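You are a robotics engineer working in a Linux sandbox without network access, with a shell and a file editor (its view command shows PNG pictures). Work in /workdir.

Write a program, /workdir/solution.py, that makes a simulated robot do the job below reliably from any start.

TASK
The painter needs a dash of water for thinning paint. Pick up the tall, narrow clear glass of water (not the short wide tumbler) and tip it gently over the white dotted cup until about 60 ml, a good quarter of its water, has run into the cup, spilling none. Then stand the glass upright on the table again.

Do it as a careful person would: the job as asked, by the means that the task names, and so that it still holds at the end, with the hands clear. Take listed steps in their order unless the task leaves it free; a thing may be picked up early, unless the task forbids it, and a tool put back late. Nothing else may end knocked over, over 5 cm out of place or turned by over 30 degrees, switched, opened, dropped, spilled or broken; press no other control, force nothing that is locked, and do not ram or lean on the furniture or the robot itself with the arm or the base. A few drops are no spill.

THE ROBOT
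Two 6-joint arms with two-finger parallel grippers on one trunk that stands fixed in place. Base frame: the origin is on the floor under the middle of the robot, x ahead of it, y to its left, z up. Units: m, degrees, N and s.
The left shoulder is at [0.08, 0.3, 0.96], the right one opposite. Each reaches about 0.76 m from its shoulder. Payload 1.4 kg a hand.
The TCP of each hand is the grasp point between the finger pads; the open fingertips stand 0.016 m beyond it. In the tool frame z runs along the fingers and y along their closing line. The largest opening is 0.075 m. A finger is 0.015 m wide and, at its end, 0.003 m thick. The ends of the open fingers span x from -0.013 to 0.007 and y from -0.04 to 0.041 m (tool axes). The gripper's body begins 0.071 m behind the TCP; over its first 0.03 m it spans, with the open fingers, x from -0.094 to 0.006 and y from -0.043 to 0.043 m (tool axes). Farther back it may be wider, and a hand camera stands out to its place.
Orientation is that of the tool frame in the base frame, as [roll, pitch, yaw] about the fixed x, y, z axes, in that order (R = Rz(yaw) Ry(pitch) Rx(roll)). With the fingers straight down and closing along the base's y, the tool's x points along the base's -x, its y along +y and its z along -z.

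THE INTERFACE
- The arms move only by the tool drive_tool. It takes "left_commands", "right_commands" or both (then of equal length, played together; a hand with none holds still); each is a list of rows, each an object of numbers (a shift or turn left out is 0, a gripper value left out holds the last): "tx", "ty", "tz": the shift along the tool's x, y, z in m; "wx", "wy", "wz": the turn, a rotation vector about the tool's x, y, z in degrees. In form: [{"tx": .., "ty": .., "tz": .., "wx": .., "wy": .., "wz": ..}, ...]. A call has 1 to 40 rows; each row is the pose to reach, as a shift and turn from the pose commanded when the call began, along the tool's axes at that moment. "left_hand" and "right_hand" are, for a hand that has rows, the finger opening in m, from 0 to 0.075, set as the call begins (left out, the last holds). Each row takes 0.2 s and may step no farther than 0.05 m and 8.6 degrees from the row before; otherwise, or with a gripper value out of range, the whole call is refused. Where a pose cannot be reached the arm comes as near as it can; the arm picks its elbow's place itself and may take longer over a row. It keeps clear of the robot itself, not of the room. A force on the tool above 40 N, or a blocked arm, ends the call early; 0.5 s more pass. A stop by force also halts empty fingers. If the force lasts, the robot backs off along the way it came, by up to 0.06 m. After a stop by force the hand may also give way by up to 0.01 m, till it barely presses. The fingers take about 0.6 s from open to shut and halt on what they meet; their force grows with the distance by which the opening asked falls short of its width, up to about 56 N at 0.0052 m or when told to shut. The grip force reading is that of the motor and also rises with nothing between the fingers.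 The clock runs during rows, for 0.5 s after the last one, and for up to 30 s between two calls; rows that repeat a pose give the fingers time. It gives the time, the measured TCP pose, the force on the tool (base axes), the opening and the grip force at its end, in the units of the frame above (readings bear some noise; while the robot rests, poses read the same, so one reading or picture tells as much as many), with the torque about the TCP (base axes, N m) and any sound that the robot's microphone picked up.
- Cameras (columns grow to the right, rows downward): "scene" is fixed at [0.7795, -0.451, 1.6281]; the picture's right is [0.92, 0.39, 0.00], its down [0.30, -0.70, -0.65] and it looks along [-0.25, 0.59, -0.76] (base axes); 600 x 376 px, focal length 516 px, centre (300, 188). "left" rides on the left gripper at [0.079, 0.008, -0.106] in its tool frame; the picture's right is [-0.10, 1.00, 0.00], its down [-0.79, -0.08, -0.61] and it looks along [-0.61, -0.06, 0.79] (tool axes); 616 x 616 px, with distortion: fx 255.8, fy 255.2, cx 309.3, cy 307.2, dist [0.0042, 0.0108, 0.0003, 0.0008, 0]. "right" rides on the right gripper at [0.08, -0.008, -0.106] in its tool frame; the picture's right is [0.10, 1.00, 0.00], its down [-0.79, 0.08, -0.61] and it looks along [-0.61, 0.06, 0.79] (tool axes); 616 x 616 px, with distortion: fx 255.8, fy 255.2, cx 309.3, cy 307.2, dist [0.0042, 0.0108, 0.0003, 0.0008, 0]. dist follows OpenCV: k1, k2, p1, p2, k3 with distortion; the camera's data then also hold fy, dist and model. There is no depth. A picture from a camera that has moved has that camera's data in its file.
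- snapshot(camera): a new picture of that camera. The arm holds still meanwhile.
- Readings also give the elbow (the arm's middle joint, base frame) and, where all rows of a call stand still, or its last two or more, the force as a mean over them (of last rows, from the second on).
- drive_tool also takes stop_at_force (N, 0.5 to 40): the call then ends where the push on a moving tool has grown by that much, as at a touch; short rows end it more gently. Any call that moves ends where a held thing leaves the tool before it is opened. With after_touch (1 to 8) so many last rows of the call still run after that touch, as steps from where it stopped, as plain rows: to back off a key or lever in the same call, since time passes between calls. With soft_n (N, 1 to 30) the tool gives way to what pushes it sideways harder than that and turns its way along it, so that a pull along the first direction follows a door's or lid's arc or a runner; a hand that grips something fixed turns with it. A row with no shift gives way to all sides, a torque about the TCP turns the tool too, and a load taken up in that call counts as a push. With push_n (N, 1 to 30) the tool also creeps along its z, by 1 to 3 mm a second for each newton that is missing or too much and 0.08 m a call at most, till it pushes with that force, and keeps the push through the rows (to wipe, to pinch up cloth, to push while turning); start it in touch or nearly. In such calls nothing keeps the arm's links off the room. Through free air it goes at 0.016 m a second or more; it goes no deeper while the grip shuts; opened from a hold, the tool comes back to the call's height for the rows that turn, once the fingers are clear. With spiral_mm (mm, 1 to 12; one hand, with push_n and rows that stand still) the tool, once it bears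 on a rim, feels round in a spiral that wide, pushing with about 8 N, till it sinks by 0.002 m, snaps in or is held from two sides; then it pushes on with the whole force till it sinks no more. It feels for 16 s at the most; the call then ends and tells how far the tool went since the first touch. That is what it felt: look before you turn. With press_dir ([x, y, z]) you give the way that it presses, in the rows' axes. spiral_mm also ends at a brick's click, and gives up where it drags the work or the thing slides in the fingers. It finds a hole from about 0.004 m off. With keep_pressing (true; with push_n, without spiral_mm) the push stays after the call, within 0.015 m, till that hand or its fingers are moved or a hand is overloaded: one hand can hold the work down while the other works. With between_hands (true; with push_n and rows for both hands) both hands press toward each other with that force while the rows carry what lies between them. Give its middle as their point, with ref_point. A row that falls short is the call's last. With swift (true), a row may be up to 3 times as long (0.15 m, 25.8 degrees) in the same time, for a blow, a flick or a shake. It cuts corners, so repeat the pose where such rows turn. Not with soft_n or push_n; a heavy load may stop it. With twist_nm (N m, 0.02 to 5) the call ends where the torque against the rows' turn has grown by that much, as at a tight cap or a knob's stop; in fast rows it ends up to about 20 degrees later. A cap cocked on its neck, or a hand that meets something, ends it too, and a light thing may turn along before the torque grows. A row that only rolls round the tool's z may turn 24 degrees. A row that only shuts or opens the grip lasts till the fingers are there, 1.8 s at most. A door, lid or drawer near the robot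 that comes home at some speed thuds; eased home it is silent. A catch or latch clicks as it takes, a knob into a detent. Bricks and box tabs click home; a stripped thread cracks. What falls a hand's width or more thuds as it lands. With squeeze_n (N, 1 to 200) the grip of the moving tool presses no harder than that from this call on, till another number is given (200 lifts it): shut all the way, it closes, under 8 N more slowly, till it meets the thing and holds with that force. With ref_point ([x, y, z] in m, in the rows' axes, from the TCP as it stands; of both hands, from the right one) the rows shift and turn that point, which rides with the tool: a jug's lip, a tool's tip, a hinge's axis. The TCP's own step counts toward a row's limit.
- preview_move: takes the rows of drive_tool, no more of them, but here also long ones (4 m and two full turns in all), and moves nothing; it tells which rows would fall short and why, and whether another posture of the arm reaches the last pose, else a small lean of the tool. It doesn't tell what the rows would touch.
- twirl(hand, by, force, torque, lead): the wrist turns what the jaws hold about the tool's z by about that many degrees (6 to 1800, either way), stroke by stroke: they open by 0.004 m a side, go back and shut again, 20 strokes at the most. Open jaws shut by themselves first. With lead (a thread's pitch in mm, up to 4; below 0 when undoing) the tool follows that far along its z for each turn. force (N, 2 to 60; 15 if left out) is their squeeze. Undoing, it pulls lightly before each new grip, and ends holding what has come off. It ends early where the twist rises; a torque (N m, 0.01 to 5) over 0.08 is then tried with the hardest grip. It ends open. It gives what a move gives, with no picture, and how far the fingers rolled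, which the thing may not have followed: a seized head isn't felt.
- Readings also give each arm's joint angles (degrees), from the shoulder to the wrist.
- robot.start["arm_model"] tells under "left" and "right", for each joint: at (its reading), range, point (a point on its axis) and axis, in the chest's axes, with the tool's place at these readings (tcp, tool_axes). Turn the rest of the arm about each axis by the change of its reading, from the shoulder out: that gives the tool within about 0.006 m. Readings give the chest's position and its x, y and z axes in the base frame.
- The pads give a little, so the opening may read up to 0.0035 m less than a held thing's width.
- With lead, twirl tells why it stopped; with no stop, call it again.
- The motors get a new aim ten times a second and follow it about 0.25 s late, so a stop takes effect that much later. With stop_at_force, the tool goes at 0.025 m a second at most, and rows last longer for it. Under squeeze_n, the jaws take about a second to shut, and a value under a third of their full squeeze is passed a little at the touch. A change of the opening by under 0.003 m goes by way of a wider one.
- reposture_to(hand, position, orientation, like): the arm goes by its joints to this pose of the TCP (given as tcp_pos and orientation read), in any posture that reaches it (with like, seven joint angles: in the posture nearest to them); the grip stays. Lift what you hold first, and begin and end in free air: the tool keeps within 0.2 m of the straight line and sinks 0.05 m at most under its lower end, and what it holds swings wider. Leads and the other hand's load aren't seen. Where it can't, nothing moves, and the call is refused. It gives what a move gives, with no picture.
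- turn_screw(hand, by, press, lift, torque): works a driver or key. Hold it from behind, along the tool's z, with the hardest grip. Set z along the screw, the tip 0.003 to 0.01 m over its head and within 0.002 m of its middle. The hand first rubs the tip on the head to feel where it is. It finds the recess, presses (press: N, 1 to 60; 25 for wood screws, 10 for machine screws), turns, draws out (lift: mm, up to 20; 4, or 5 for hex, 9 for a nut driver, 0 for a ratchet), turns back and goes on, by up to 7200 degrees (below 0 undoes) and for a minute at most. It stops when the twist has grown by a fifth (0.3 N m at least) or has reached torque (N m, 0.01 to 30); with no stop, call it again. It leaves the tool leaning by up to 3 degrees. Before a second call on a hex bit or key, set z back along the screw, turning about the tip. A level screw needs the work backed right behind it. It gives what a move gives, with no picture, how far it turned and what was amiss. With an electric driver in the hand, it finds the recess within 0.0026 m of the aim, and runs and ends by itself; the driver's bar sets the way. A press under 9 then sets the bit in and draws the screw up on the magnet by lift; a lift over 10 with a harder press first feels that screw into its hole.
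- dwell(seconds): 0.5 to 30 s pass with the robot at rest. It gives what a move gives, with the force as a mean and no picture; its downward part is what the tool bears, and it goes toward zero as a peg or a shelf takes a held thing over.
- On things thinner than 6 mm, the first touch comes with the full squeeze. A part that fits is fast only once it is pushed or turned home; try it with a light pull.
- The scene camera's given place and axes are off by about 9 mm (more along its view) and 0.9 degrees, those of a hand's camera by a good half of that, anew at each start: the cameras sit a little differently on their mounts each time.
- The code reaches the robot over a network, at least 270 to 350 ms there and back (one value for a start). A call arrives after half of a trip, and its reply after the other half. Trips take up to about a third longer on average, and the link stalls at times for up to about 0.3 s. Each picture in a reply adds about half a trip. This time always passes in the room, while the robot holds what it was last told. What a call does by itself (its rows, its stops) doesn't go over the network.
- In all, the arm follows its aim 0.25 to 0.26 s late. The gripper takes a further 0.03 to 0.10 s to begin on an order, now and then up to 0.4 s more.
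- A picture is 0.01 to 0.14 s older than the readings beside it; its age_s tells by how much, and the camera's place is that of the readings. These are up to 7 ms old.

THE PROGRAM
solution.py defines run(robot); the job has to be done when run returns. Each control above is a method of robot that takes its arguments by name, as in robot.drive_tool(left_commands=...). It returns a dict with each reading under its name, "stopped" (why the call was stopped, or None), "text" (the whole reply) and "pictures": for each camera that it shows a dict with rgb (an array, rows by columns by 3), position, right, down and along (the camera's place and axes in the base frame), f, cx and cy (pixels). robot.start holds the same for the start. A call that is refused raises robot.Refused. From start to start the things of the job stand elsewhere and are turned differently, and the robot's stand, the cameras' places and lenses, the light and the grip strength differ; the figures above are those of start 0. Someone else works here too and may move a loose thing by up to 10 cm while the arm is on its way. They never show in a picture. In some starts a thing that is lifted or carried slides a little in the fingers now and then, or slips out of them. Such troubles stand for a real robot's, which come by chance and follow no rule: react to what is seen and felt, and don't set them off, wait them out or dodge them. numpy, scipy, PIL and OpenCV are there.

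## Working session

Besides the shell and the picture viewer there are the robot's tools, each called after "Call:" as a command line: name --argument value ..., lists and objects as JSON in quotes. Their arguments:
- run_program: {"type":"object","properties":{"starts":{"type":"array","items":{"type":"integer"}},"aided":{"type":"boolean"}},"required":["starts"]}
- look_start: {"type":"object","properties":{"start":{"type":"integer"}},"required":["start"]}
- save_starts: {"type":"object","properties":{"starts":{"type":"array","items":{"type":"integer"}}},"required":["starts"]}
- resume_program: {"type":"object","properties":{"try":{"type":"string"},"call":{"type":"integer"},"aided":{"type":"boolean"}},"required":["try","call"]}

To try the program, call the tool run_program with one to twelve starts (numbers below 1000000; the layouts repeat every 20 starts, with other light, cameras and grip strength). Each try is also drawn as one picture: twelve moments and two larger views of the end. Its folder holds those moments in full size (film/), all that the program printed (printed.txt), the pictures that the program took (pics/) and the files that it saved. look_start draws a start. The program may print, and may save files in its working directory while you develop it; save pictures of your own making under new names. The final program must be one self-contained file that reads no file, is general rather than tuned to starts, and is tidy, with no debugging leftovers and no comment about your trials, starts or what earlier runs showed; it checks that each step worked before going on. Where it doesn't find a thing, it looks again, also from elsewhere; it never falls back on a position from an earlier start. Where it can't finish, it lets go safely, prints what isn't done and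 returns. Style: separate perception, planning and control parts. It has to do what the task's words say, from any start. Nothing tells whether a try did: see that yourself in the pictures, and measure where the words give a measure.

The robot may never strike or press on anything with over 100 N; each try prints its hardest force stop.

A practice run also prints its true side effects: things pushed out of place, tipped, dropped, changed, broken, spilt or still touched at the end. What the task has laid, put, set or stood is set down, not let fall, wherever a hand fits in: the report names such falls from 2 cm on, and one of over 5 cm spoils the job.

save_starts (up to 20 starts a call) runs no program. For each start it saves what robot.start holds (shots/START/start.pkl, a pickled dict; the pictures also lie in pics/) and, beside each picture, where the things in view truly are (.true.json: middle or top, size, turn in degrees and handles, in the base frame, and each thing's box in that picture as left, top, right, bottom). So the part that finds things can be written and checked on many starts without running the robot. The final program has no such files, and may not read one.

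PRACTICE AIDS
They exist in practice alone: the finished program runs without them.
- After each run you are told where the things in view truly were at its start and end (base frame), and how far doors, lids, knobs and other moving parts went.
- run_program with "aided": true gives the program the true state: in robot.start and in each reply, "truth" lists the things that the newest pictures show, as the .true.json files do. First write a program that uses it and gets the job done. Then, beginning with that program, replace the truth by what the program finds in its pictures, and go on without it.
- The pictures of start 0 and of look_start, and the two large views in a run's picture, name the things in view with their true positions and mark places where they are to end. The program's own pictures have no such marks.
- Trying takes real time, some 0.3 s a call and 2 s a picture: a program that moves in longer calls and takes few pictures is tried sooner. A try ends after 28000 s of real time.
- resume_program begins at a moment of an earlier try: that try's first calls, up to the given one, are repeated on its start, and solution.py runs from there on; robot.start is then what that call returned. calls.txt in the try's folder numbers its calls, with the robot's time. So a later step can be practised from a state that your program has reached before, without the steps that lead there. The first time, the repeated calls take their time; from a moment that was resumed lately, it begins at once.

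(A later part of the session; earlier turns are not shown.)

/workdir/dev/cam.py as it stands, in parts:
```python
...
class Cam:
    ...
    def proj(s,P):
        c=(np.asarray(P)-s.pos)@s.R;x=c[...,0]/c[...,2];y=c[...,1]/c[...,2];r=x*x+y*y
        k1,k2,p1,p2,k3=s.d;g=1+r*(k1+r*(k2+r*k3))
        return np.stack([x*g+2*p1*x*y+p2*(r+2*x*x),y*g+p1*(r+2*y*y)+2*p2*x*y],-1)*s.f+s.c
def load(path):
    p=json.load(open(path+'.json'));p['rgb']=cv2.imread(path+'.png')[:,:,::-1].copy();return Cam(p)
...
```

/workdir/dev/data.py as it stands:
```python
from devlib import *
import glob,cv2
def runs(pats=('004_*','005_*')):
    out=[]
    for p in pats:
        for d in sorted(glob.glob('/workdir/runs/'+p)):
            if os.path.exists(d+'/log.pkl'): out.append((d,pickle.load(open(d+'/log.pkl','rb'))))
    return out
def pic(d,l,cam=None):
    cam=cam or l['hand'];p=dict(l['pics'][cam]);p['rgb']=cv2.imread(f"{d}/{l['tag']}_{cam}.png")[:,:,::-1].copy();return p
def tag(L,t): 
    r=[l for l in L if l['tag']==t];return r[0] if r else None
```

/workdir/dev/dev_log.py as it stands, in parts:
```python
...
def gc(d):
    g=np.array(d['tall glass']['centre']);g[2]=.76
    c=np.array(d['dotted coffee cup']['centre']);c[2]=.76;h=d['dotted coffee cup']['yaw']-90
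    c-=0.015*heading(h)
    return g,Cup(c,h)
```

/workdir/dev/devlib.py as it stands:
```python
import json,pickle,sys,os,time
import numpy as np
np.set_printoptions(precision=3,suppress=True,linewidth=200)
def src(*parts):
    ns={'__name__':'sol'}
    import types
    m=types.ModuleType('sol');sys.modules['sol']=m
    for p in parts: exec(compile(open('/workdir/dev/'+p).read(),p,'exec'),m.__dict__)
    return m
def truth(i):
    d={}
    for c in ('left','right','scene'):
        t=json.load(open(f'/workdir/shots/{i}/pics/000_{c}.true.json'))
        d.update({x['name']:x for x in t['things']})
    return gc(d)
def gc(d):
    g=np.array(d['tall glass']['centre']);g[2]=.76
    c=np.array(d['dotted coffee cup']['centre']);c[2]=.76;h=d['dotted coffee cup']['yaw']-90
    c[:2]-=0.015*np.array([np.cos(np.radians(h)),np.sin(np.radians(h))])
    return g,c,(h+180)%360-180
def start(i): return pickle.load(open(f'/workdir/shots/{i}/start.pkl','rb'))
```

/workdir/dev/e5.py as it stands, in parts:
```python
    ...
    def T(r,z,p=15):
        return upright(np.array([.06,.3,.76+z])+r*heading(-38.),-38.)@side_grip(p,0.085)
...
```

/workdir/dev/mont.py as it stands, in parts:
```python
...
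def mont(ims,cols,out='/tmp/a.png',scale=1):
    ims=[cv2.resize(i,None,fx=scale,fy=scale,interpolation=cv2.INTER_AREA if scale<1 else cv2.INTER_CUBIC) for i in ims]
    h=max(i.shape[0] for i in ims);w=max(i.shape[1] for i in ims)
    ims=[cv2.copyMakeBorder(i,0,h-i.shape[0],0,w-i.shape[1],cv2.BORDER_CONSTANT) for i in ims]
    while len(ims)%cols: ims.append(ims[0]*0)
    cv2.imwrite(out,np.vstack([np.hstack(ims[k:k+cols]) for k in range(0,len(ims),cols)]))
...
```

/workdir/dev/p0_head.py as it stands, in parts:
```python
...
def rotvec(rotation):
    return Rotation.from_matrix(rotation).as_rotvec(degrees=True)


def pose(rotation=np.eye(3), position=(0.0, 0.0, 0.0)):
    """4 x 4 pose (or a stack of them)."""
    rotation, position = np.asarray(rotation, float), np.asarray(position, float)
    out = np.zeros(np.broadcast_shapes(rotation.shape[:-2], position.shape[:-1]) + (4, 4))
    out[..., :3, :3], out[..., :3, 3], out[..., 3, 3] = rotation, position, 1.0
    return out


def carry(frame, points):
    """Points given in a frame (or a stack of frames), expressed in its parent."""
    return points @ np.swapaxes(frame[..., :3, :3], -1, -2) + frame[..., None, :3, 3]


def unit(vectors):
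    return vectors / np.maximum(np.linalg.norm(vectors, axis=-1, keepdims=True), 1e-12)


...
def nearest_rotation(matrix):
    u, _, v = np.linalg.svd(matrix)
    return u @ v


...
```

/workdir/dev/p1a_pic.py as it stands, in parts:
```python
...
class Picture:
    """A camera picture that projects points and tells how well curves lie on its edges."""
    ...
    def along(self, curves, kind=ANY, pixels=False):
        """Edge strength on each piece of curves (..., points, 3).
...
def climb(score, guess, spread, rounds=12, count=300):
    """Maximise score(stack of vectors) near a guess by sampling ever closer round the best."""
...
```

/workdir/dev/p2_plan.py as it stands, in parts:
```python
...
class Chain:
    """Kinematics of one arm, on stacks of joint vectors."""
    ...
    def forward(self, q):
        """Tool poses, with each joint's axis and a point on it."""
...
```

View /tmp/a.png

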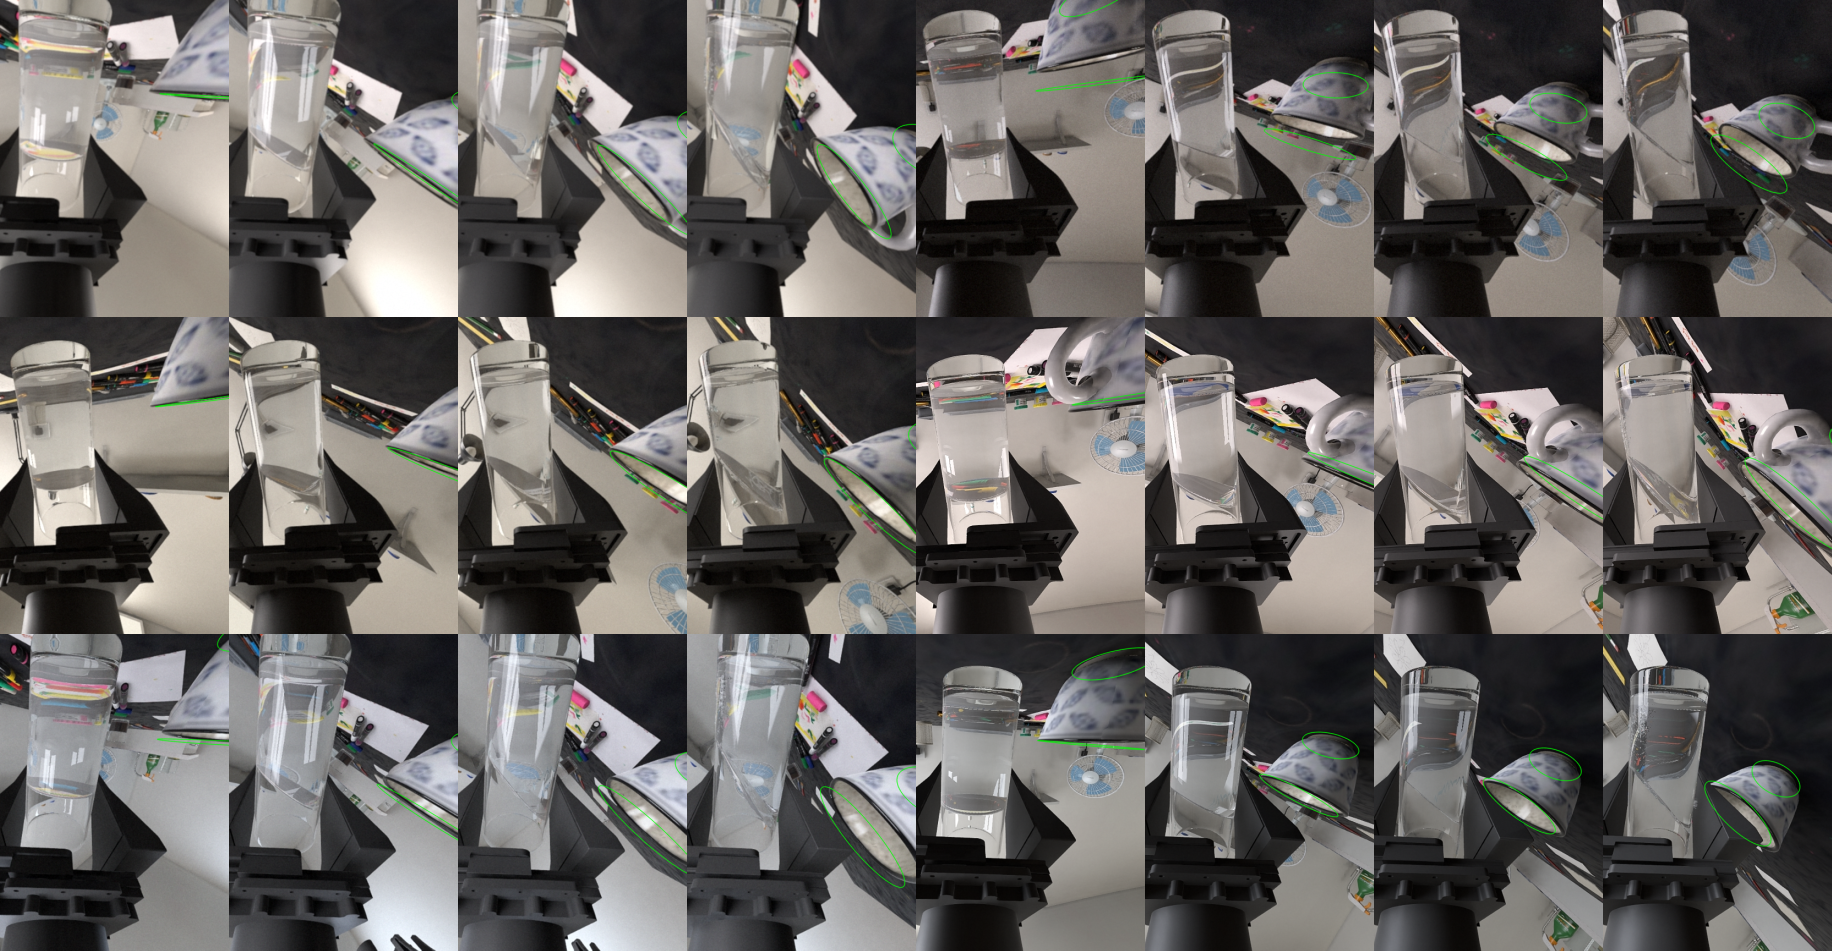

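```bash
cd /workdir/dev; cat > z1.py <<'E'
from data import *;from mont import *;from cam import *
S=src('p0_head.py','p1a_pic.py')
ims=[]
R=dict((d[-2:],(d,L)) for d,L in runs())
for k,t in (('22','t30'),('22','t55'),('31','t0'),('31','t44'),('31','t70')):
    d,L=R[k];g,c,h=gc(L[0]['truth']);l=tag(L,t);p=pic(d,l);P=Cam(p);im=cv2.copyMakeBorder(p['rgb'][:,:,::-1].copy(),200,200,200,200,0)
    u=(P.proj(c+[0,0,.04])+200).astype(int);ims.append(cv2.resize(im[u[1]-140:u[1]+140,u[0]-140:u[0]+140],(320,320),interpolation=cv2.INTER_CUBIC))
for i in range(15):
    g,c,h=truth(i);P=load(f'/workdir/shots/{i}/pics/000_scene');u=P.proj(c+[0,0,.04]).astype(int);im=P.rgb[:,:,::-1]
    ims.append(cv2.resize(im[u[1]-53:u[1]+53,u[0]-53:u[0]+53],(320,320),interpolation=cv2.INTER_CUBIC))
mont(ims,5)
E
python z1.py
```

```text
(no output)
```

View /tmp/a.png

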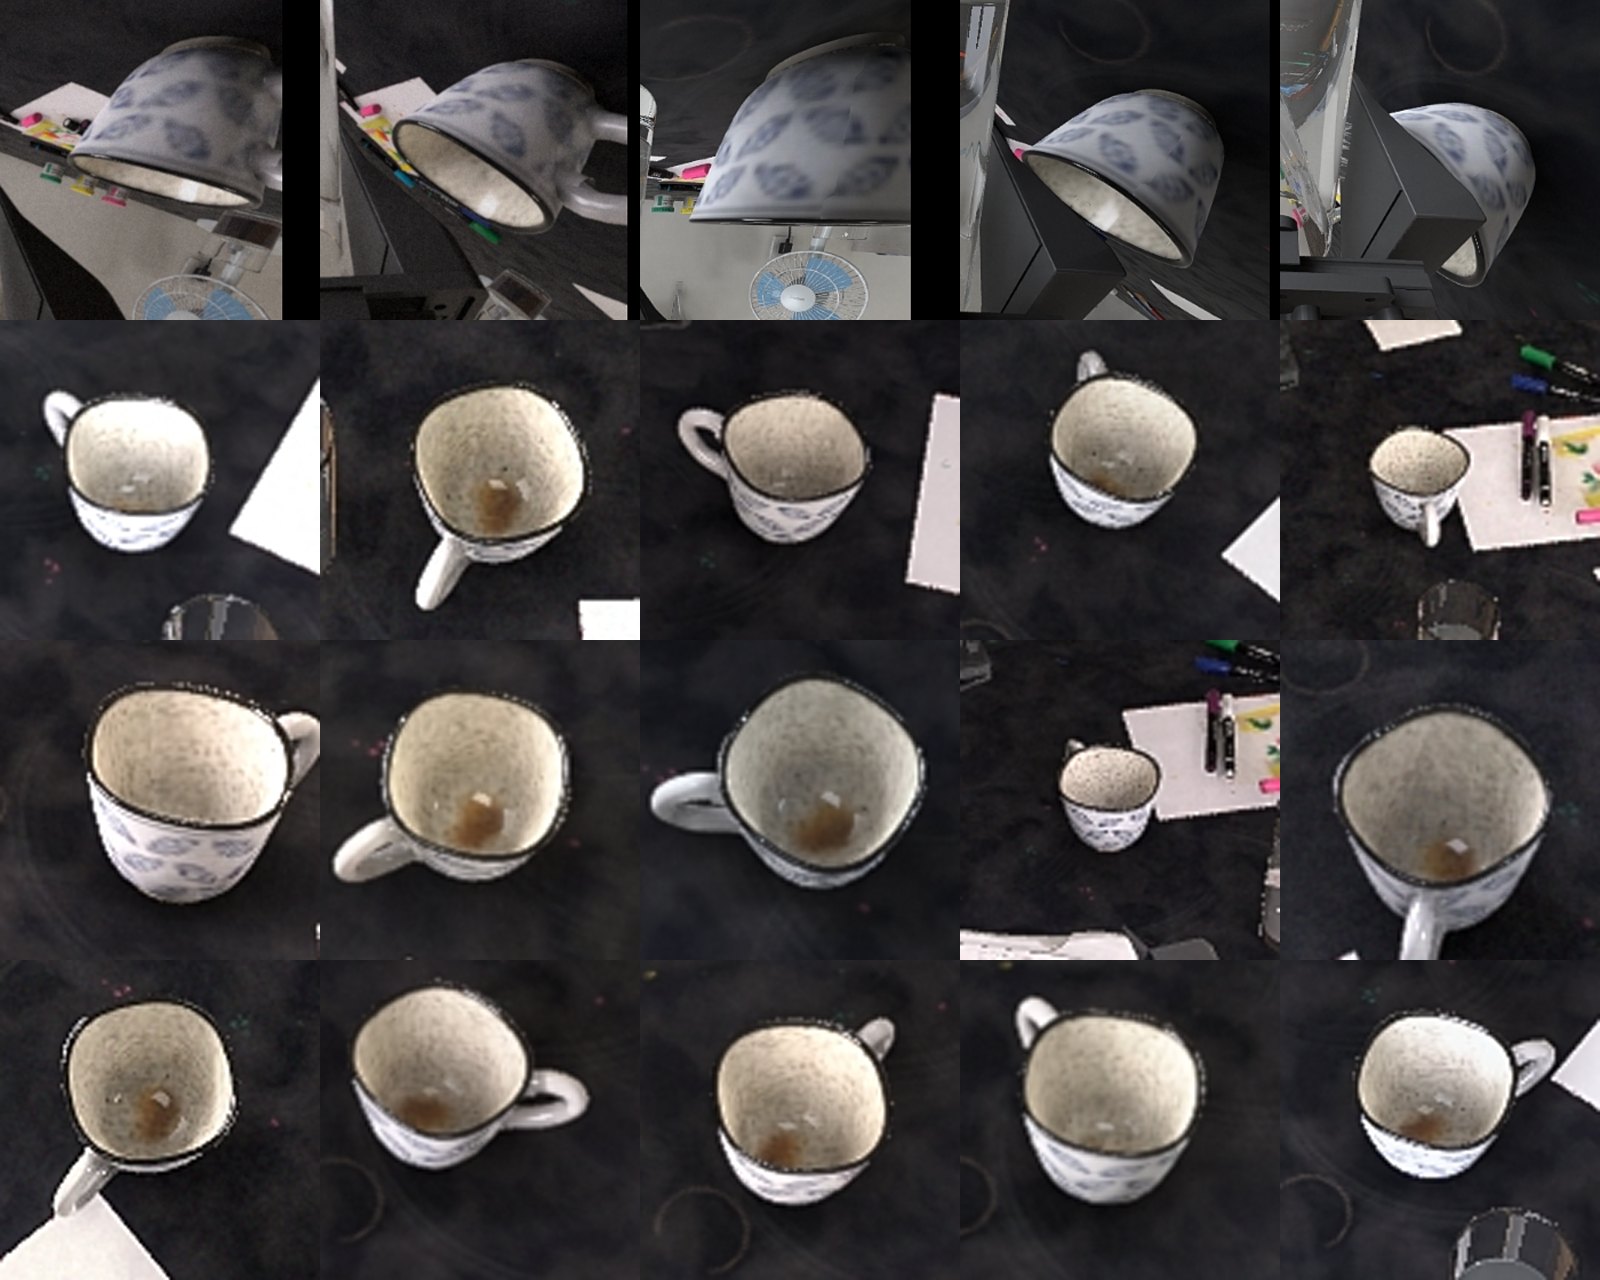

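```bash
cd /workdir/dev; cat > z1.py <<'E'
from data import *;from mont import *;from cam import *
ims=[]
for i in range(20):
    g,c,h=truth(i);P=load(f'/workdir/shots/{i}/pics/000_scene');u=P.proj(g+[0,0,.075]).astype(int)+100;im=cv2.copyMakeBorder(P.rgb[:,:,::-1].copy(),100,100,100,100,0)
    ims.append(cv2.resize(im[u[1]-70:u[1]+70,u[0]-53:u[0]+53],(318,420),interpolation=cv2.INTER_CUBIC))
mont(ims,5)
E
python z1.py
```

```text
(no output)
```

View /tmp/a.png

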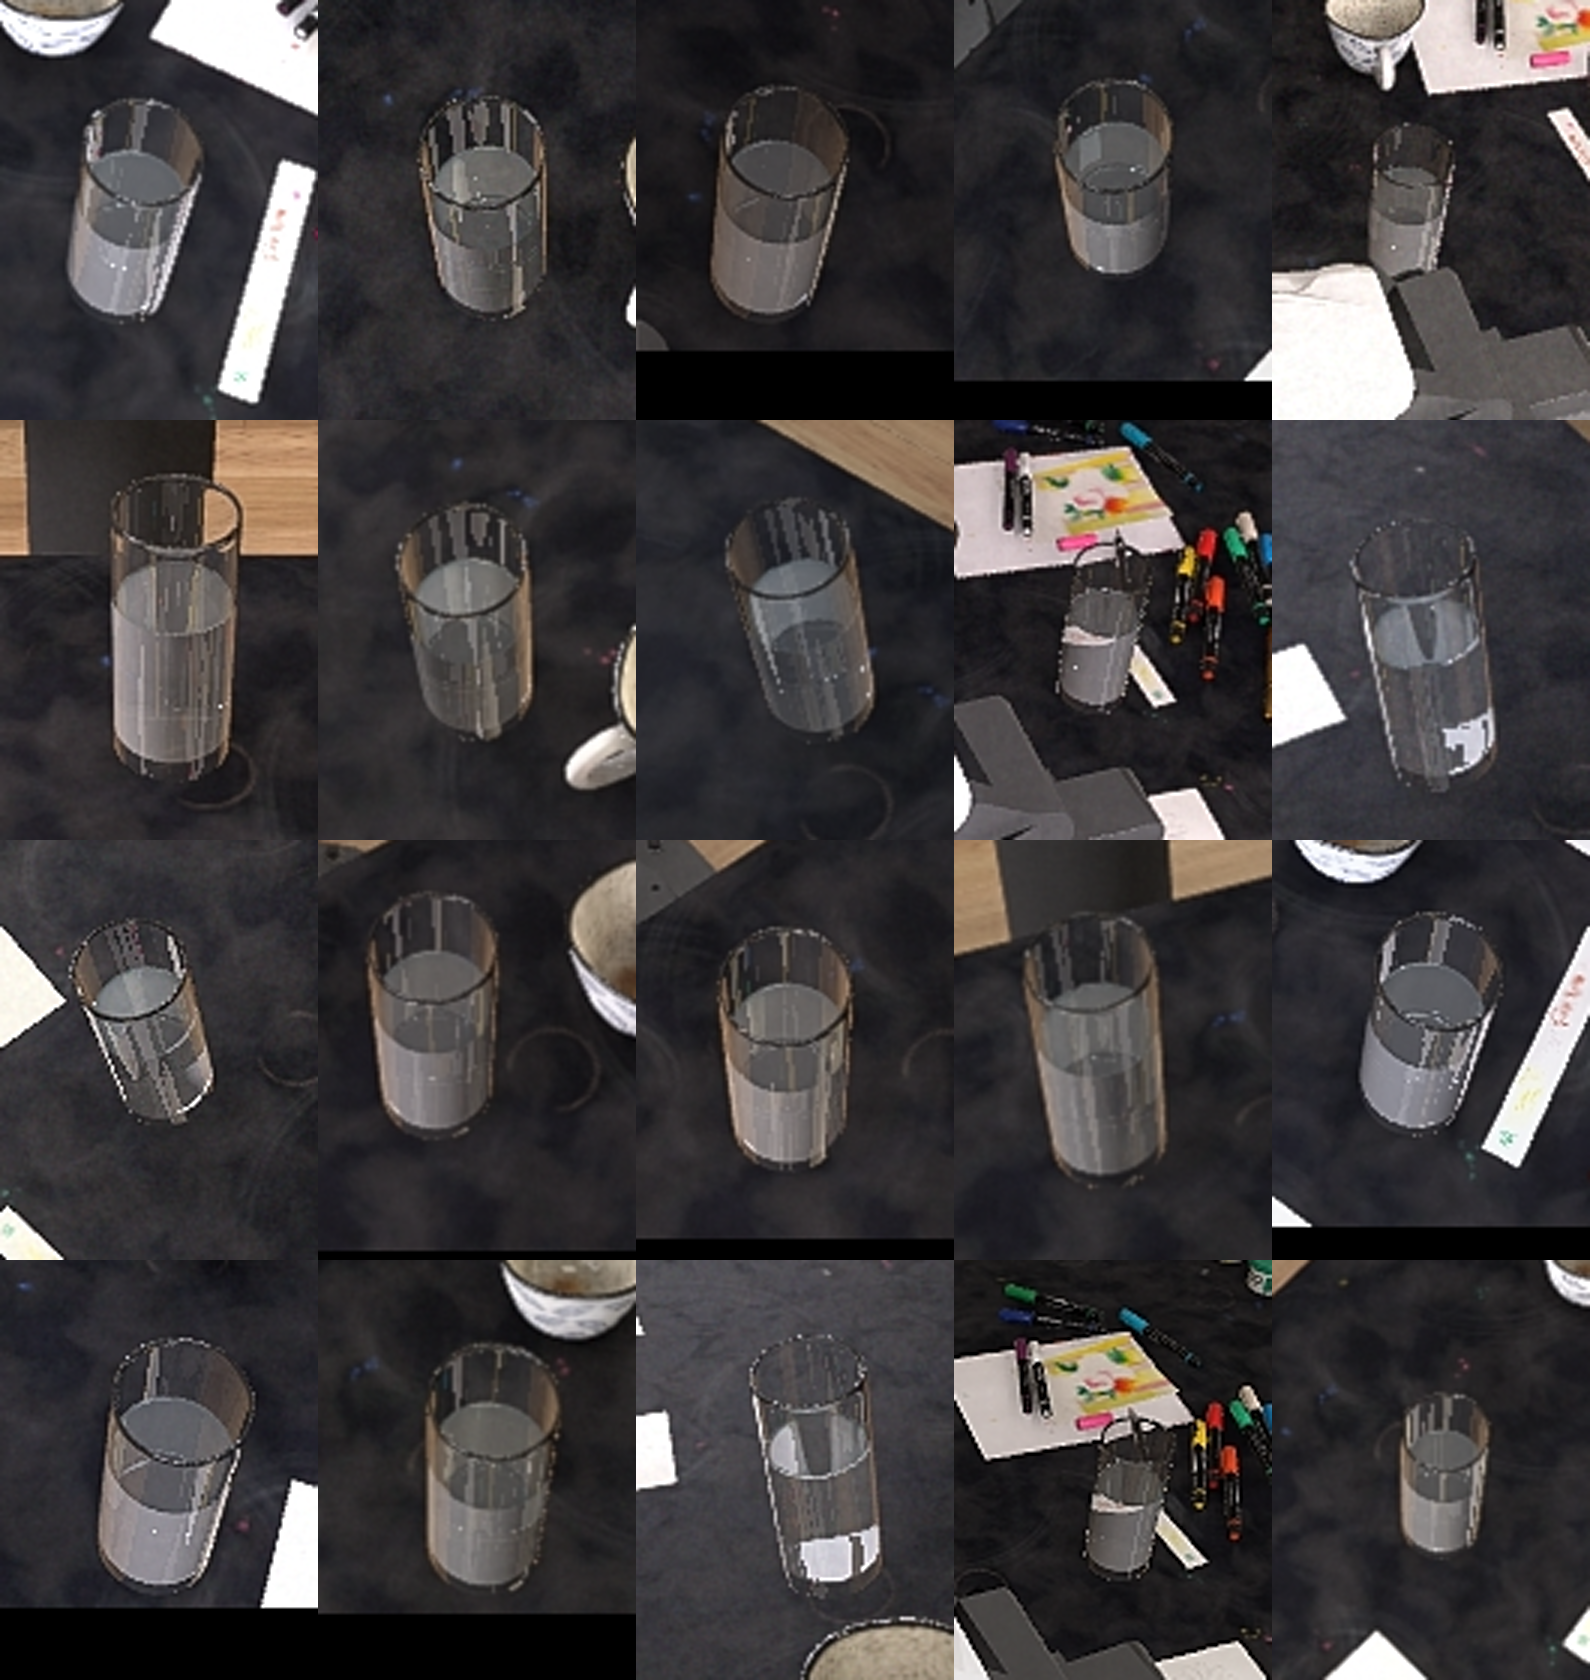

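```bash
cd /workdir/dev; cat > o1.py <<'E'
from data import *
S=src('p0_head.py','p1a_pic.py','p2_plan.py');globals().update({k:v for k,v in S.__dict__.items() if not k.startswith('__')})
out=pickle.load(open('g2.pkl','rb'))
V=np.array([[0.0035,0.0583,-0.0405],[0.0035,0.0452,-0.0081],[0.0035,0.0404,0.0187],[0.0004,0.0375,0.0177],[-0.0158,0.0375,0.0067],[-0.0403,0.0375,-0.031]])
def dens(V,n=12): return np.vstack([np.linspace(a,b,n,endpoint=False) for a,b in zip(V[:-1],V[1:])]+[V[-1:]])
def sc(P,sh):
    C=dens(V);return (P.along(C+sh[:,None],1).mean(1)+P.along((C*[1,-1,1])[::-1]+sh[:,None],1).mean(1))/2
D=[]
for d,L in runs():
    l=tag(L,'far');P=Picture(pic(d,l));P.frame=np.linalg.inv(l['tool'])@P.frame
    sh=climb(lambda x:sc(P,x),[0,0,0],[.004]*3,15,600)[0]
    ch=Chain(start(int(d[-2:])%20),L[0]['hand'])
    def intool(t):
        Ti=np.linalg.inv(tag(L,t)['tool']);o=out[d,t];return carry(Ti,o['foot'][None])[0]-sh,Ti[:3,:3]@o['axis']
    f,a=intool('grip');print(d[-2:],'mount',(sh*1000).round(1),'grip centre',((f+.09*a)*1000).round(1))
    if not tag(L,'t70') or d[-2:]=='35':continue
    D.append((d,L,ch,{t:intool(t) for t in('pre','near','at','lift','t0','t30','t44','back','away')}))
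pickle.dump([(d,m) for d,_,_,m in D],open('o1.pkl','wb'))
for name,sig,sxy in (('J4J6',[1e-3,1e-3,1e-3,3,1e-3,3],1),('all',[.5,.5,.7,2.5,2,2.5],.012),('even',[1.5]*6,.012)):
  print(name)
  for d,L,ch,m in D:
    def res(dl):
        r=[dl/np.array(sig)]
        for t in('pre','near','at'):
            l=tag(L,t);T=ch.forward((l['q']+dl)[None])[0][0];f,a=m[t];g=np.array(l['truth']['tall glass']['centre'])-[0,0,.075]
            r+=[np.degrees((T[:3,:3]@a)[:2])/.7,(carry(T,f[None])[0]-g)/[sxy*1.7,sxy*1.7,.006 if sxy<1 else 1]]
        return np.concatenate(r)
    dl=least_squares(res,np.zeros(6)).x
    f=np.mean([m[t][0] for t in('lift','t0','t30','t44')],0);a=unit(np.mean([m[t][1] for t in('lift','t0','t30','t44')],0))
    s=f"{d[-2:]} {dl.round(1)}"
    for t in('at','t0','t30','t55','t70'):
        l=tag(L,t);T=ch.forward((l['q']+dl)[None])[0][0];tt=l['truth']['tall glass'];ff,aa=m[t] if t=='at' else (f,a)
        s+=f" {t} {np.degrees(np.arccos((T[:3,:3]@aa)[2]))-tt['tilt']:.1f} {((carry(T,(ff+.075*aa)[None])[0]-tt['centre'])*1000).round().astype(int)}"
    print(' '.join(s.split()))
for d,L,ch,m in D: print(d[-2:],tag(L,'at')['q'].round(),tag(L,'t70')['q'].round())
E
python o1.py
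```

```text
20 mount [ 6.6 -6.7 -0. ] grip centre [ 0.  -0.3  0.2]
22 mount [ 1.5 -1.   1.7] grip centre [-3.1 -0.2  8.8]
25 mount [-2.3  1.6 -1.7] grip centre [-6.9 -0.1  1. ]
21 mount [-6.1  6.9  5.7] grip centre [-4.7 -1.4 -5. ]
24 mount [-2.3 -2.  -1.1] grip centre [-14.    0.9  -6.7]
26 mount [-4.6  0.8  3.2] grip centre [-7.   0.2 -5.6]
29 mount [ 4.9  1.3 -7.4] grip centre [1.1 0.3 4.1]
31 mount [ 6.1 -0.4 -1. ] grip centre [-16.4   0.1  -5.1]
35 mount [-1.7  5.1  2.4] grip centre [-10.7  -0.3  -5.9]
38 mount [-1.6  1.5 -2. ] grip centre [-19.7  -0.2 -12. ]
J4J6
20 [ 0. -0. -0. -0.7 0. -2.4] at 0.3 [5 2 3] t0 -0.2 [6 4 6] t30 -0.5 [5 3 8] t55 -0.5 [4 2 6] t70 -0.3 [3 3 6]
22 [ 0. -0. -0. -3.3 0. -4.1] at 0.2 [15 0 4] t0 -0.9 [18 4 1] t30 0.4 [18 4 1] t55 0.2 [17 6 1] t70 0.2 [16 6 1]
25 [ 0. -0. -0. -1.5 0. -1.9] at 0.4 [ 7 -5 5] t0 0.8 [ 8 -5 7] t30 0.0 [10 -2 8] t55 -0.3 [11 0 6] t70 0.0 [11 0 4]
24 [-0. 0. 0. 0.9 0. -1. ] at 0.4 [-3 -3 4] t0 -0.3 [-1 2 5] t30 0.9 [0 2 5] t55 0.6 [-1 3 4] t70 0.2 [-1 3 3]
29 [ 0. -0. -0. -2.5 0. -1.5] at 0.3 [13 0 0] t0 -0.6 [13 2 4] t30 0.1 [13 2 4] t55 -0.2 [13 2 3] t70 -0.1 [13 3 1]
31 [-0. 0. 0. 1.3 -0. 5. ] at 0.3 [-4 7 3] t0 0.8 [-3 6 7] t30 -0.7 [-4 7 6] t55 0.2 [-6 8 7] t70 -0.4 [-7 8 7]
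all
20 [ 0.1 0.1 0.1 -0.8 0.1 -2.3] at 0.3 [5 3 2] t0 -0.2 [6 4 5] t30 -0.5 [5 3 6] t55 -0.6 [4 2 5] t70 -0.3 [3 3 5]
22 [ 0.2 0.1 0.1 -3.3 -0.1 -4. ] at 0.3 [14 -1 2] t0 -0.9 [17 2 -1] t30 0.4 [17 3 0] t55 0.3 [15 4 0] t70 0.3 [15 4 0]
25 [ 0. 0.2 0.2 -1.7 0.2 -1.8] at 0.2 [ 6 -4 3] t0 0.7 [ 8 -4 5] t30 -0.0 [10 -1 5] t55 -0.3 [10 0 3] t70 0.1 [10 1 2]
24 [-0.1 0.2 0.2 0.5 0.5 -0.8] at 0.3 [-2 -1 2] t0 -0.2 [-1 4 3] t30 0.9 [0 4 3] t55 0.6 [-1 5 2] t70 0.2 [-1 5 1]
29 [ 0.1 -0.1 -0. -2.3 -0. -1.5] at 0.3 [13 1 0] t0 -0.7 [12 3 5] t30 0.1 [13 2 5] t55 -0.2 [12 3 3] t70 -0.1 [13 4 2]
31 [-0.1 0.2 0.2 1.1 -0.5 4.7] at 0.3 [-5 7 2] t0 0.6 [-4 6 5] t30 -0.5 [-4 7 3] t55 0.4 [-6 7 4] t70 -0.3 [-6 8 3]
even
20 [ 0.3 0.1 -0.1 -0.7 0.5 -2.1] at 0.4 [4 4 2] t0 -0.3 [5 6 5] t30 -0.6 [4 4 6] t55 -0.7 [3 3 5] t70 -0.5 [2 4 5]
22 [ 0.8 0.1 -0.5 -2.5 0.9 -3.6] at 0.5 [12 -6 4] t0 -1.0 [16 -1 1] t30 0.5 [17 -1 1] t55 0.4 [17 1 1] t70 0.4 [17 1 1]
25 [ 0.1 0.4 -0.1 -1.6 0.5 -1.6] at 0.2 [ 7 -5 2] t0 0.6 [ 8 -5 4] t30 0.1 [10 -2 5] t55 -0.2 [11 -1 3] t70 0.2 [11 0 1]
24 [-0.2 0.5 0.3 0.1 0.4 -0.8] at 0.3 [-1 0 0] t0 -0.2 [0 5 1] t30 1.0 [1 5 1] t55 0.7 [0 6 0] t70 0.3 [-1 7 -1]
29 [ 0.3 -0.4 -0.3 -1.6 0.3 -1.3] at 0.5 [12 2 2] t0 -0.8 [11 4 8] t30 -0.0 [12 4 8] t55 -0.3 [11 5 6] t70 -0.2 [11 6 5]
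31 [-0.7 0.5 0.4 0.7 -1.4 4.1] at 0.5 [-4 3 0] t0 0.4 [-2 3 2] t30 -0.4 [-2 4 0] t55 0.5 [-3 4 -1] t70 -0.2 [-3 4 -1]
20 [ 23.  72.  51. -18.  90.  -0.] [ 38.  71.  57. -33. 105. -69.]
22 [ 38.  43. 108. -40.  91.  -0.] [  2.  25. 126. -31.  61.  61.]
25 [ 30.  39. 116. -45.  90.   0.] [ 15.  45. 113. -61.  70.  69.]
24 [ 34.  45. 104. -39.  90.   0.] [ 12.  43. 117. -63.  90.  72.]
29 [ 24.  38. 119. -47.  90.  -0.] [ 44.  58.  84. -46. 110. -69.]
31 [ 22.  36. 122. -48.  77.  -5.] [ 46.  54.  69.  18. 148. -31.]
```

```bash
cd /workdir/dev; cat e4.py; echo ------; cat e5.py; for r in 006_start38 007_start38 008_start24; do echo == $r; head -c 2500 ../runs/$r/printed.txt; done; for r in 005_start21 005_start26 005_start38 005_start35; do echo == $r; tail -n 3 ../runs/$r/printed.txt | cut -c1-400; done
```

```text
def run(robot):
    np.set_printoptions(precision=1,suppress=True,linewidth=200)
    A=Arm(robot,'left');A._note(robot.start);A.command=A.chain.forward(np.array([QC]))[0][0]
    A.centre=np.array([.025,0,.005]);T0=A.tool;q0=A.q.copy()
    def rep(tag):
        T=A.command
        print(tag,'t',A.reply['clock'],'dev',round(np.linalg.norm(T[:3,3]-A.tool[:3,3])*1000),round(np.linalg.norm(rotvec(T[:3,:3]@A.tool[:3,:3].T)),1),'up',round((A.tool[2,3]-T0[2,3])*1000),A.reply['left_wrist_force'])
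    def cmd(z,W):
        q=A.chain.inverse((pose(position=(0,0,z))@T0)[None],q0)[0]
        return A.chain.forward(q-A.chain.sag(q,W,A.centre))[0][0]
    try:
        A._send(np.array([cmd(0,W) for W in (1.5,3,4.5)]+[cmd(z,6) for z in (.01,.02,.03,.04)]+[cmd(.04,4.2)]));rep('lift')
        for W in (4.2,4.6,5,5.4,5.8,6.2,6.6,7,7.4):
            A._send(np.array([cmd(.04,W)]*5));rep(W)
    except Halt as e:
        print(e);rep('halt')
------
def run(robot):
    np.set_printoptions(precision=1,suppress=True,linewidth=200)
    A=Arm(robot,'left');A._note(robot.start);A.command=A.chain.forward(np.array([QC]))[0][0]
    A.centre=np.array([.025,0,.005]);A.weight=5.0
    f=open('out.txt','w')
    def rep(tag,t0):
        T=A.command
        print(tag,'dt',round(A.reply['clock']-t0,1),'dev',round(np.linalg.norm(T[:3,3]-A.tool[:3,3])*1000),round(np.linalg.norm(rotvec(T[:3,:3]@A.tool[:3,:3].T)),1),'dq',(A.dbg['qc']-A.q)[1:4],'F',A.reply['left_wrist_force'],file=f)
    def T(r,z,p=15):
        return upright(np.array([.06,.3,.76+z])+r*heading(-38.),-38.)@side_grip(p,0.085)
    def go(tag,fn):
        t0=A.reply['clock']
        try: fn();rep(tag,t0)
        except Halt as e:
            print(tag,'BLOCKED',str(e)[25:45],'dt',round(A.reply['clock']-t0,1),file=f);A.command=A.reply and A.tool
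            q=A.q-A.chain.sag(A.q[None],4.0,A.centre)[0];A.command=A.chain.forward(q[None])[0][0]
    go('up',lambda:A.line(T(.55,.16)))
    for r in (.58,.62,.65,.68,.70,.72):
        go(f'{r} out',lambda:A.line(T(r,.16)))
        go(f'{r} down',lambda:A.line(T(r,.14),step=.005))
        go(f'{r} still',lambda:A.fingers(0.0))
        go(f'{r} up',lambda:A.line(T(r,.16),step=.005))
        go(f'{r} still',lambda:A.fingers(0.0))
    f.close();print(open('out.txt').read())
== 006_start38
4 dev [12.8 -5.4 53.9] 56 8.1 dq [ 0.1 -1.8 -1.4 -4.8  0.1 -0.1] up 3 [-7.2, 2.8, -1.7]
5 the left arm was stopped: stopped in row 3 (left hand): the arm was blocked; the commanded pose is now the measured one
halt dev [16.  -5.9 70.9] 73 10.7 dq [-0.  -2.6 -1.3 -6.7  0.1 -0.2] up 0 [2.8, -0.7, 0.7]
== 007_start38
the left arm was stopped: stopped in row 8 (left hand): the arm was blocked; the commanded pose is now the measured one
halt t 22.8 dev 102 14.6 up 1 [1.1, -0.1, -0.3]
== 008_start24
up dt 2.9 dev 59 9.9 dq [-2.9 -0.9 -6. ] F [4.4, -2.1, -7.0]
0.58 out dt 1.5 dev 57 9.1 dq [-1.1 -2.8 -5.2] F [-6.3, 6.2, -6.3]
0.58 down dt 1.7 dev 50 9.0 dq [-1.  -1.6 -6.5] F [0.6, -0.1, -5.1]
0.58 still dt 1.8 dev 51 9.1 dq [-1.1 -1.5 -6.6] F [-0.1, 0.0, -2.4]
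0.58 up dt 1.8 dev 70 10.2 dq [-2.6 -3.1 -4.5] F [1.0, 0.0, -8.1]
0.58 still dt 1.7 dev 70 10.2 dq [-2.6 -3.  -4.6] F [0.0, -0.3, -8.3]
0.62 out dt 1.5 dev 58 9.2 dq [-1.4 -2.5 -5.3] F [-5.5, 4.4, -5.0]
0.62 down dt 1.7 dev 54 9.4 dq [-1.2 -1.7 -6.5] F [4.3, -2.7, -2.2]
0.62 still dt 1.8 dev 54 9.4 dq [-1.2 -1.7 -6.4] F [-0.3, 0.2, -2.0]
0.62 up dt 1.6 dev 78 11.3 dq [-3.4 -2.3 -5.7] F [-7.4, 4.2, -8.4]
0.62 still dt 1.7 dev 75 11.1 dq [-3.3 -1.9 -5.8] F [0.5, -0.3, -6.4]
0.65 out dt 1.4 dev 53 8.7 dq [-0.9 -2.5 -5.3] F [-7.7, 5.2, -5.7]
0.65 down dt 2.2 dev 52 9.3 dq [-1.6 -0.6 -7.2] F [0.3, -0.8, -2.6]
0.65 still dt 1.7 dev 53 9.4 dq [-1.6 -0.6 -7.2] F [-0.5, -0.3, -2.3]
0.65 up dt 1.7 dev 80 11.4 dq [-3.2 -2.7 -5.5] F [-0.4, -0.4, -8.3]
0.65 still BLOCKED  stopped in row 4 (l dt 2.2
0.68 out dt 1.9 dev 64 9.2 dq [-2.  -2.5 -4.7] F [-11.9, 9.5, -7.8]
0.68 down dt 1.7 dev 58 9.3 dq [-1.9 -1.2 -6.2] F [1.6, -1.0, -1.1]
0.68 still dt 1.7 dev 59 9.3 dq [-1.9 -1.3 -6.1] F [-0.3, 0.0, -2.5]
0.68 up dt 1.7 dev 92 11.8 dq [-4.1 -3.1 -4.6] F [-7.0, 5.0, -8.3]
0.68 still BLOCKED  stopped in row 4 (l dt 2.1
0.7 out dt 2.0 dev 67 9.9 dq [-1.8 -2.7 -5.4] F [0.1, 0.8, -3.9]
0.7 down dt 2.3 dev 61 9.3 dq [-2.  -1.4 -5.8] F [-6.5, 5.9, -3.4]
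0.7 still dt 1.7 dev 60 9.3 dq [-2.  -1.4 -5.9] F [-0.4, 1.6, -2.6]
0.7 up dt 1.7 dev 86 11.3 dq [-3.6 -2.8 -4.9] F [-4.7, 4.1, -9.3]
0.7 still BLOCKED  stopped in row 4 (l dt 2.4
0.72 out dt 1.7 dev 64 9.3 dq [-2.4 -1.5 -5.5] F [-18.2, 13.4, -8.2]
0.72 down BLOCKED  stopped in row 5 (l dt 2.4
0.72 still dt 1.7 dev 53 7.7 dq [ -6.   -2.7 -11.7] F [1.4, -2.0, -2.6]
0.72 up dt 4.0 dev 82 10.7 dq [-2.7 -3.9 -4.2] F [-9.0, 6.7, -8.2]
0.72 still dt 1.8 dev 81 10.6 dq [-2.4 -4.2 -4. ] F [-3.6, 2.7, -7.5]

== 005_start21
  File "solution.py", line 340, in _send
    raise Halt(f"the {self.hand} arm was stopped: {self.reply['stopped']}")
<run_path>.Halt: the right arm was stopped: stopped in row 7 (right hand): the arm was blocked; the commanded pose is now the measured one
== 005_start26
  File "solution.py", line 340, in _send
    raise Halt(f"the {self.hand} arm was stopped: {self.reply['stopped']}")
<run_path>.Halt: the right arm was stopped: stopped in row 4 (right hand): the arm was blocked; the commanded pose is now the measured one
== 005_start38
  File "solution.py", line 340, in _send
    raise Halt(f"the {self.hand} arm was stopped: {self.reply['stopped']}")
<run_path>.Halt: the left arm was stopped: stopped in row 4 (left hand): the arm was blocked; the commanded pose is now the measured one
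== 005_start35
  File "solution.py", line 340, in _send
    raise Halt(f"the {self.hand} arm was stopped: {self.reply['stopped']}")
<run_path>.Halt: the right arm was stopped: stopped in row 4 (right hand): the arm was blocked; the commanded pose is now the measured one
```

```bash
cd /workdir/dev; cat > z5.py <<'E'
from data import *
S=src('p0_head.py','p1a_pic.py','p2_plan.py');globals().update({k:v for k,v in S.__dict__.items() if not k.startswith('__')})
for d,L in runs():
    ch=Chain(start(int(d[-2:])%20),L[0]['hand']);M=[];s=''
    for l in L:
        if l['hand'] in l['pics']:
            p=l['pics'][l['hand']];M.append(np.linalg.inv(l['tool'])@pose(nearest_rotation(np.array([p['right'],p['down'],p['along']]).T),p['position']))
        if l['dbg'] and l['W']>0:
            c=ch.forward(l['dbg']['qc'][None])[0][0];s+=f" {l['tag']} {np.linalg.norm(c[:3,3]-l['tool'][:3,3])*1000:.0f}"
    M=np.array(M);print(d[-2:],(np.ptp(M[:,:3,3],axis=0)*1000).round(1),np.ptp(rotvec(M[:,:3,:3]@M[0,:3,:3].T),axis=0).round(2),s)
E
python z5.py; tail -n 12 ../runs/005_start21/calls.txt | cut -c1-250
```

```text
20 [1.1 2.6 0.6] [0.31 0.11 0.32]  lift 85 t0 61 t30 88 t44 85 t55 59 t70 58 b0 54 back 76
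22 [0.9 0.9 1.1] [0.23 0.32 0.08]  lift 70 t0 48 t30 59 t44 54 t55 47 t70 41 b0 37 back 51
25 [1.7 1.5 1.1] [0.21 0.3  0.1 ]  lift 64 t0 53 t30 68 t44 48 t55 47 t70 43 b0 48 back 57
21 [1.1 0.8 0.8] [0.22 0.23 0.14]  lift 65 t0 60 t30 87
24 [1.1 1.2 0.8] [0.19 0.17 0.09]  lift 69 t0 47 t30 70 t44 71 t55 51 t70 52 b0 40 back 60
26 [1.1 0.7 0.5] [0.06 0.1  0.02] 
29 [1.4 1.  0.8] [0.33 0.11 0.1 ]  lift 65 t0 57 t30 79 t44 70 t55 51 t70 49 b0 51 back 56
31 [2.1 1.2 1. ] [0.14 0.15 0.13]  lift 61 t0 45 t30 38 t44 32 t55 29 t70 28 b0 53 back 44
35 [1.9 1.4 0.7] [0.14 0.19 0.1 ]  lift 40 t0 20 t30 35 t44 48 t55 48 t70 49 b0 15 back 10
38 [0.5 0.5 0.5] [0.08 0.19 0.03] 
14 20.3 s drive_tool
15 20.6 s snapshot
16 21.1 s snapshot
17 22.9 s drive_tool
18 24.5 s drive_tool
19 24.8 s snapshot
20 27.0 s drive_tool
21 27.3 s snapshot
22 27.8 s snapshot
23 30.7 s drive_tool
24 31.1 s snapshot
25 34.1 s drive_tool
```

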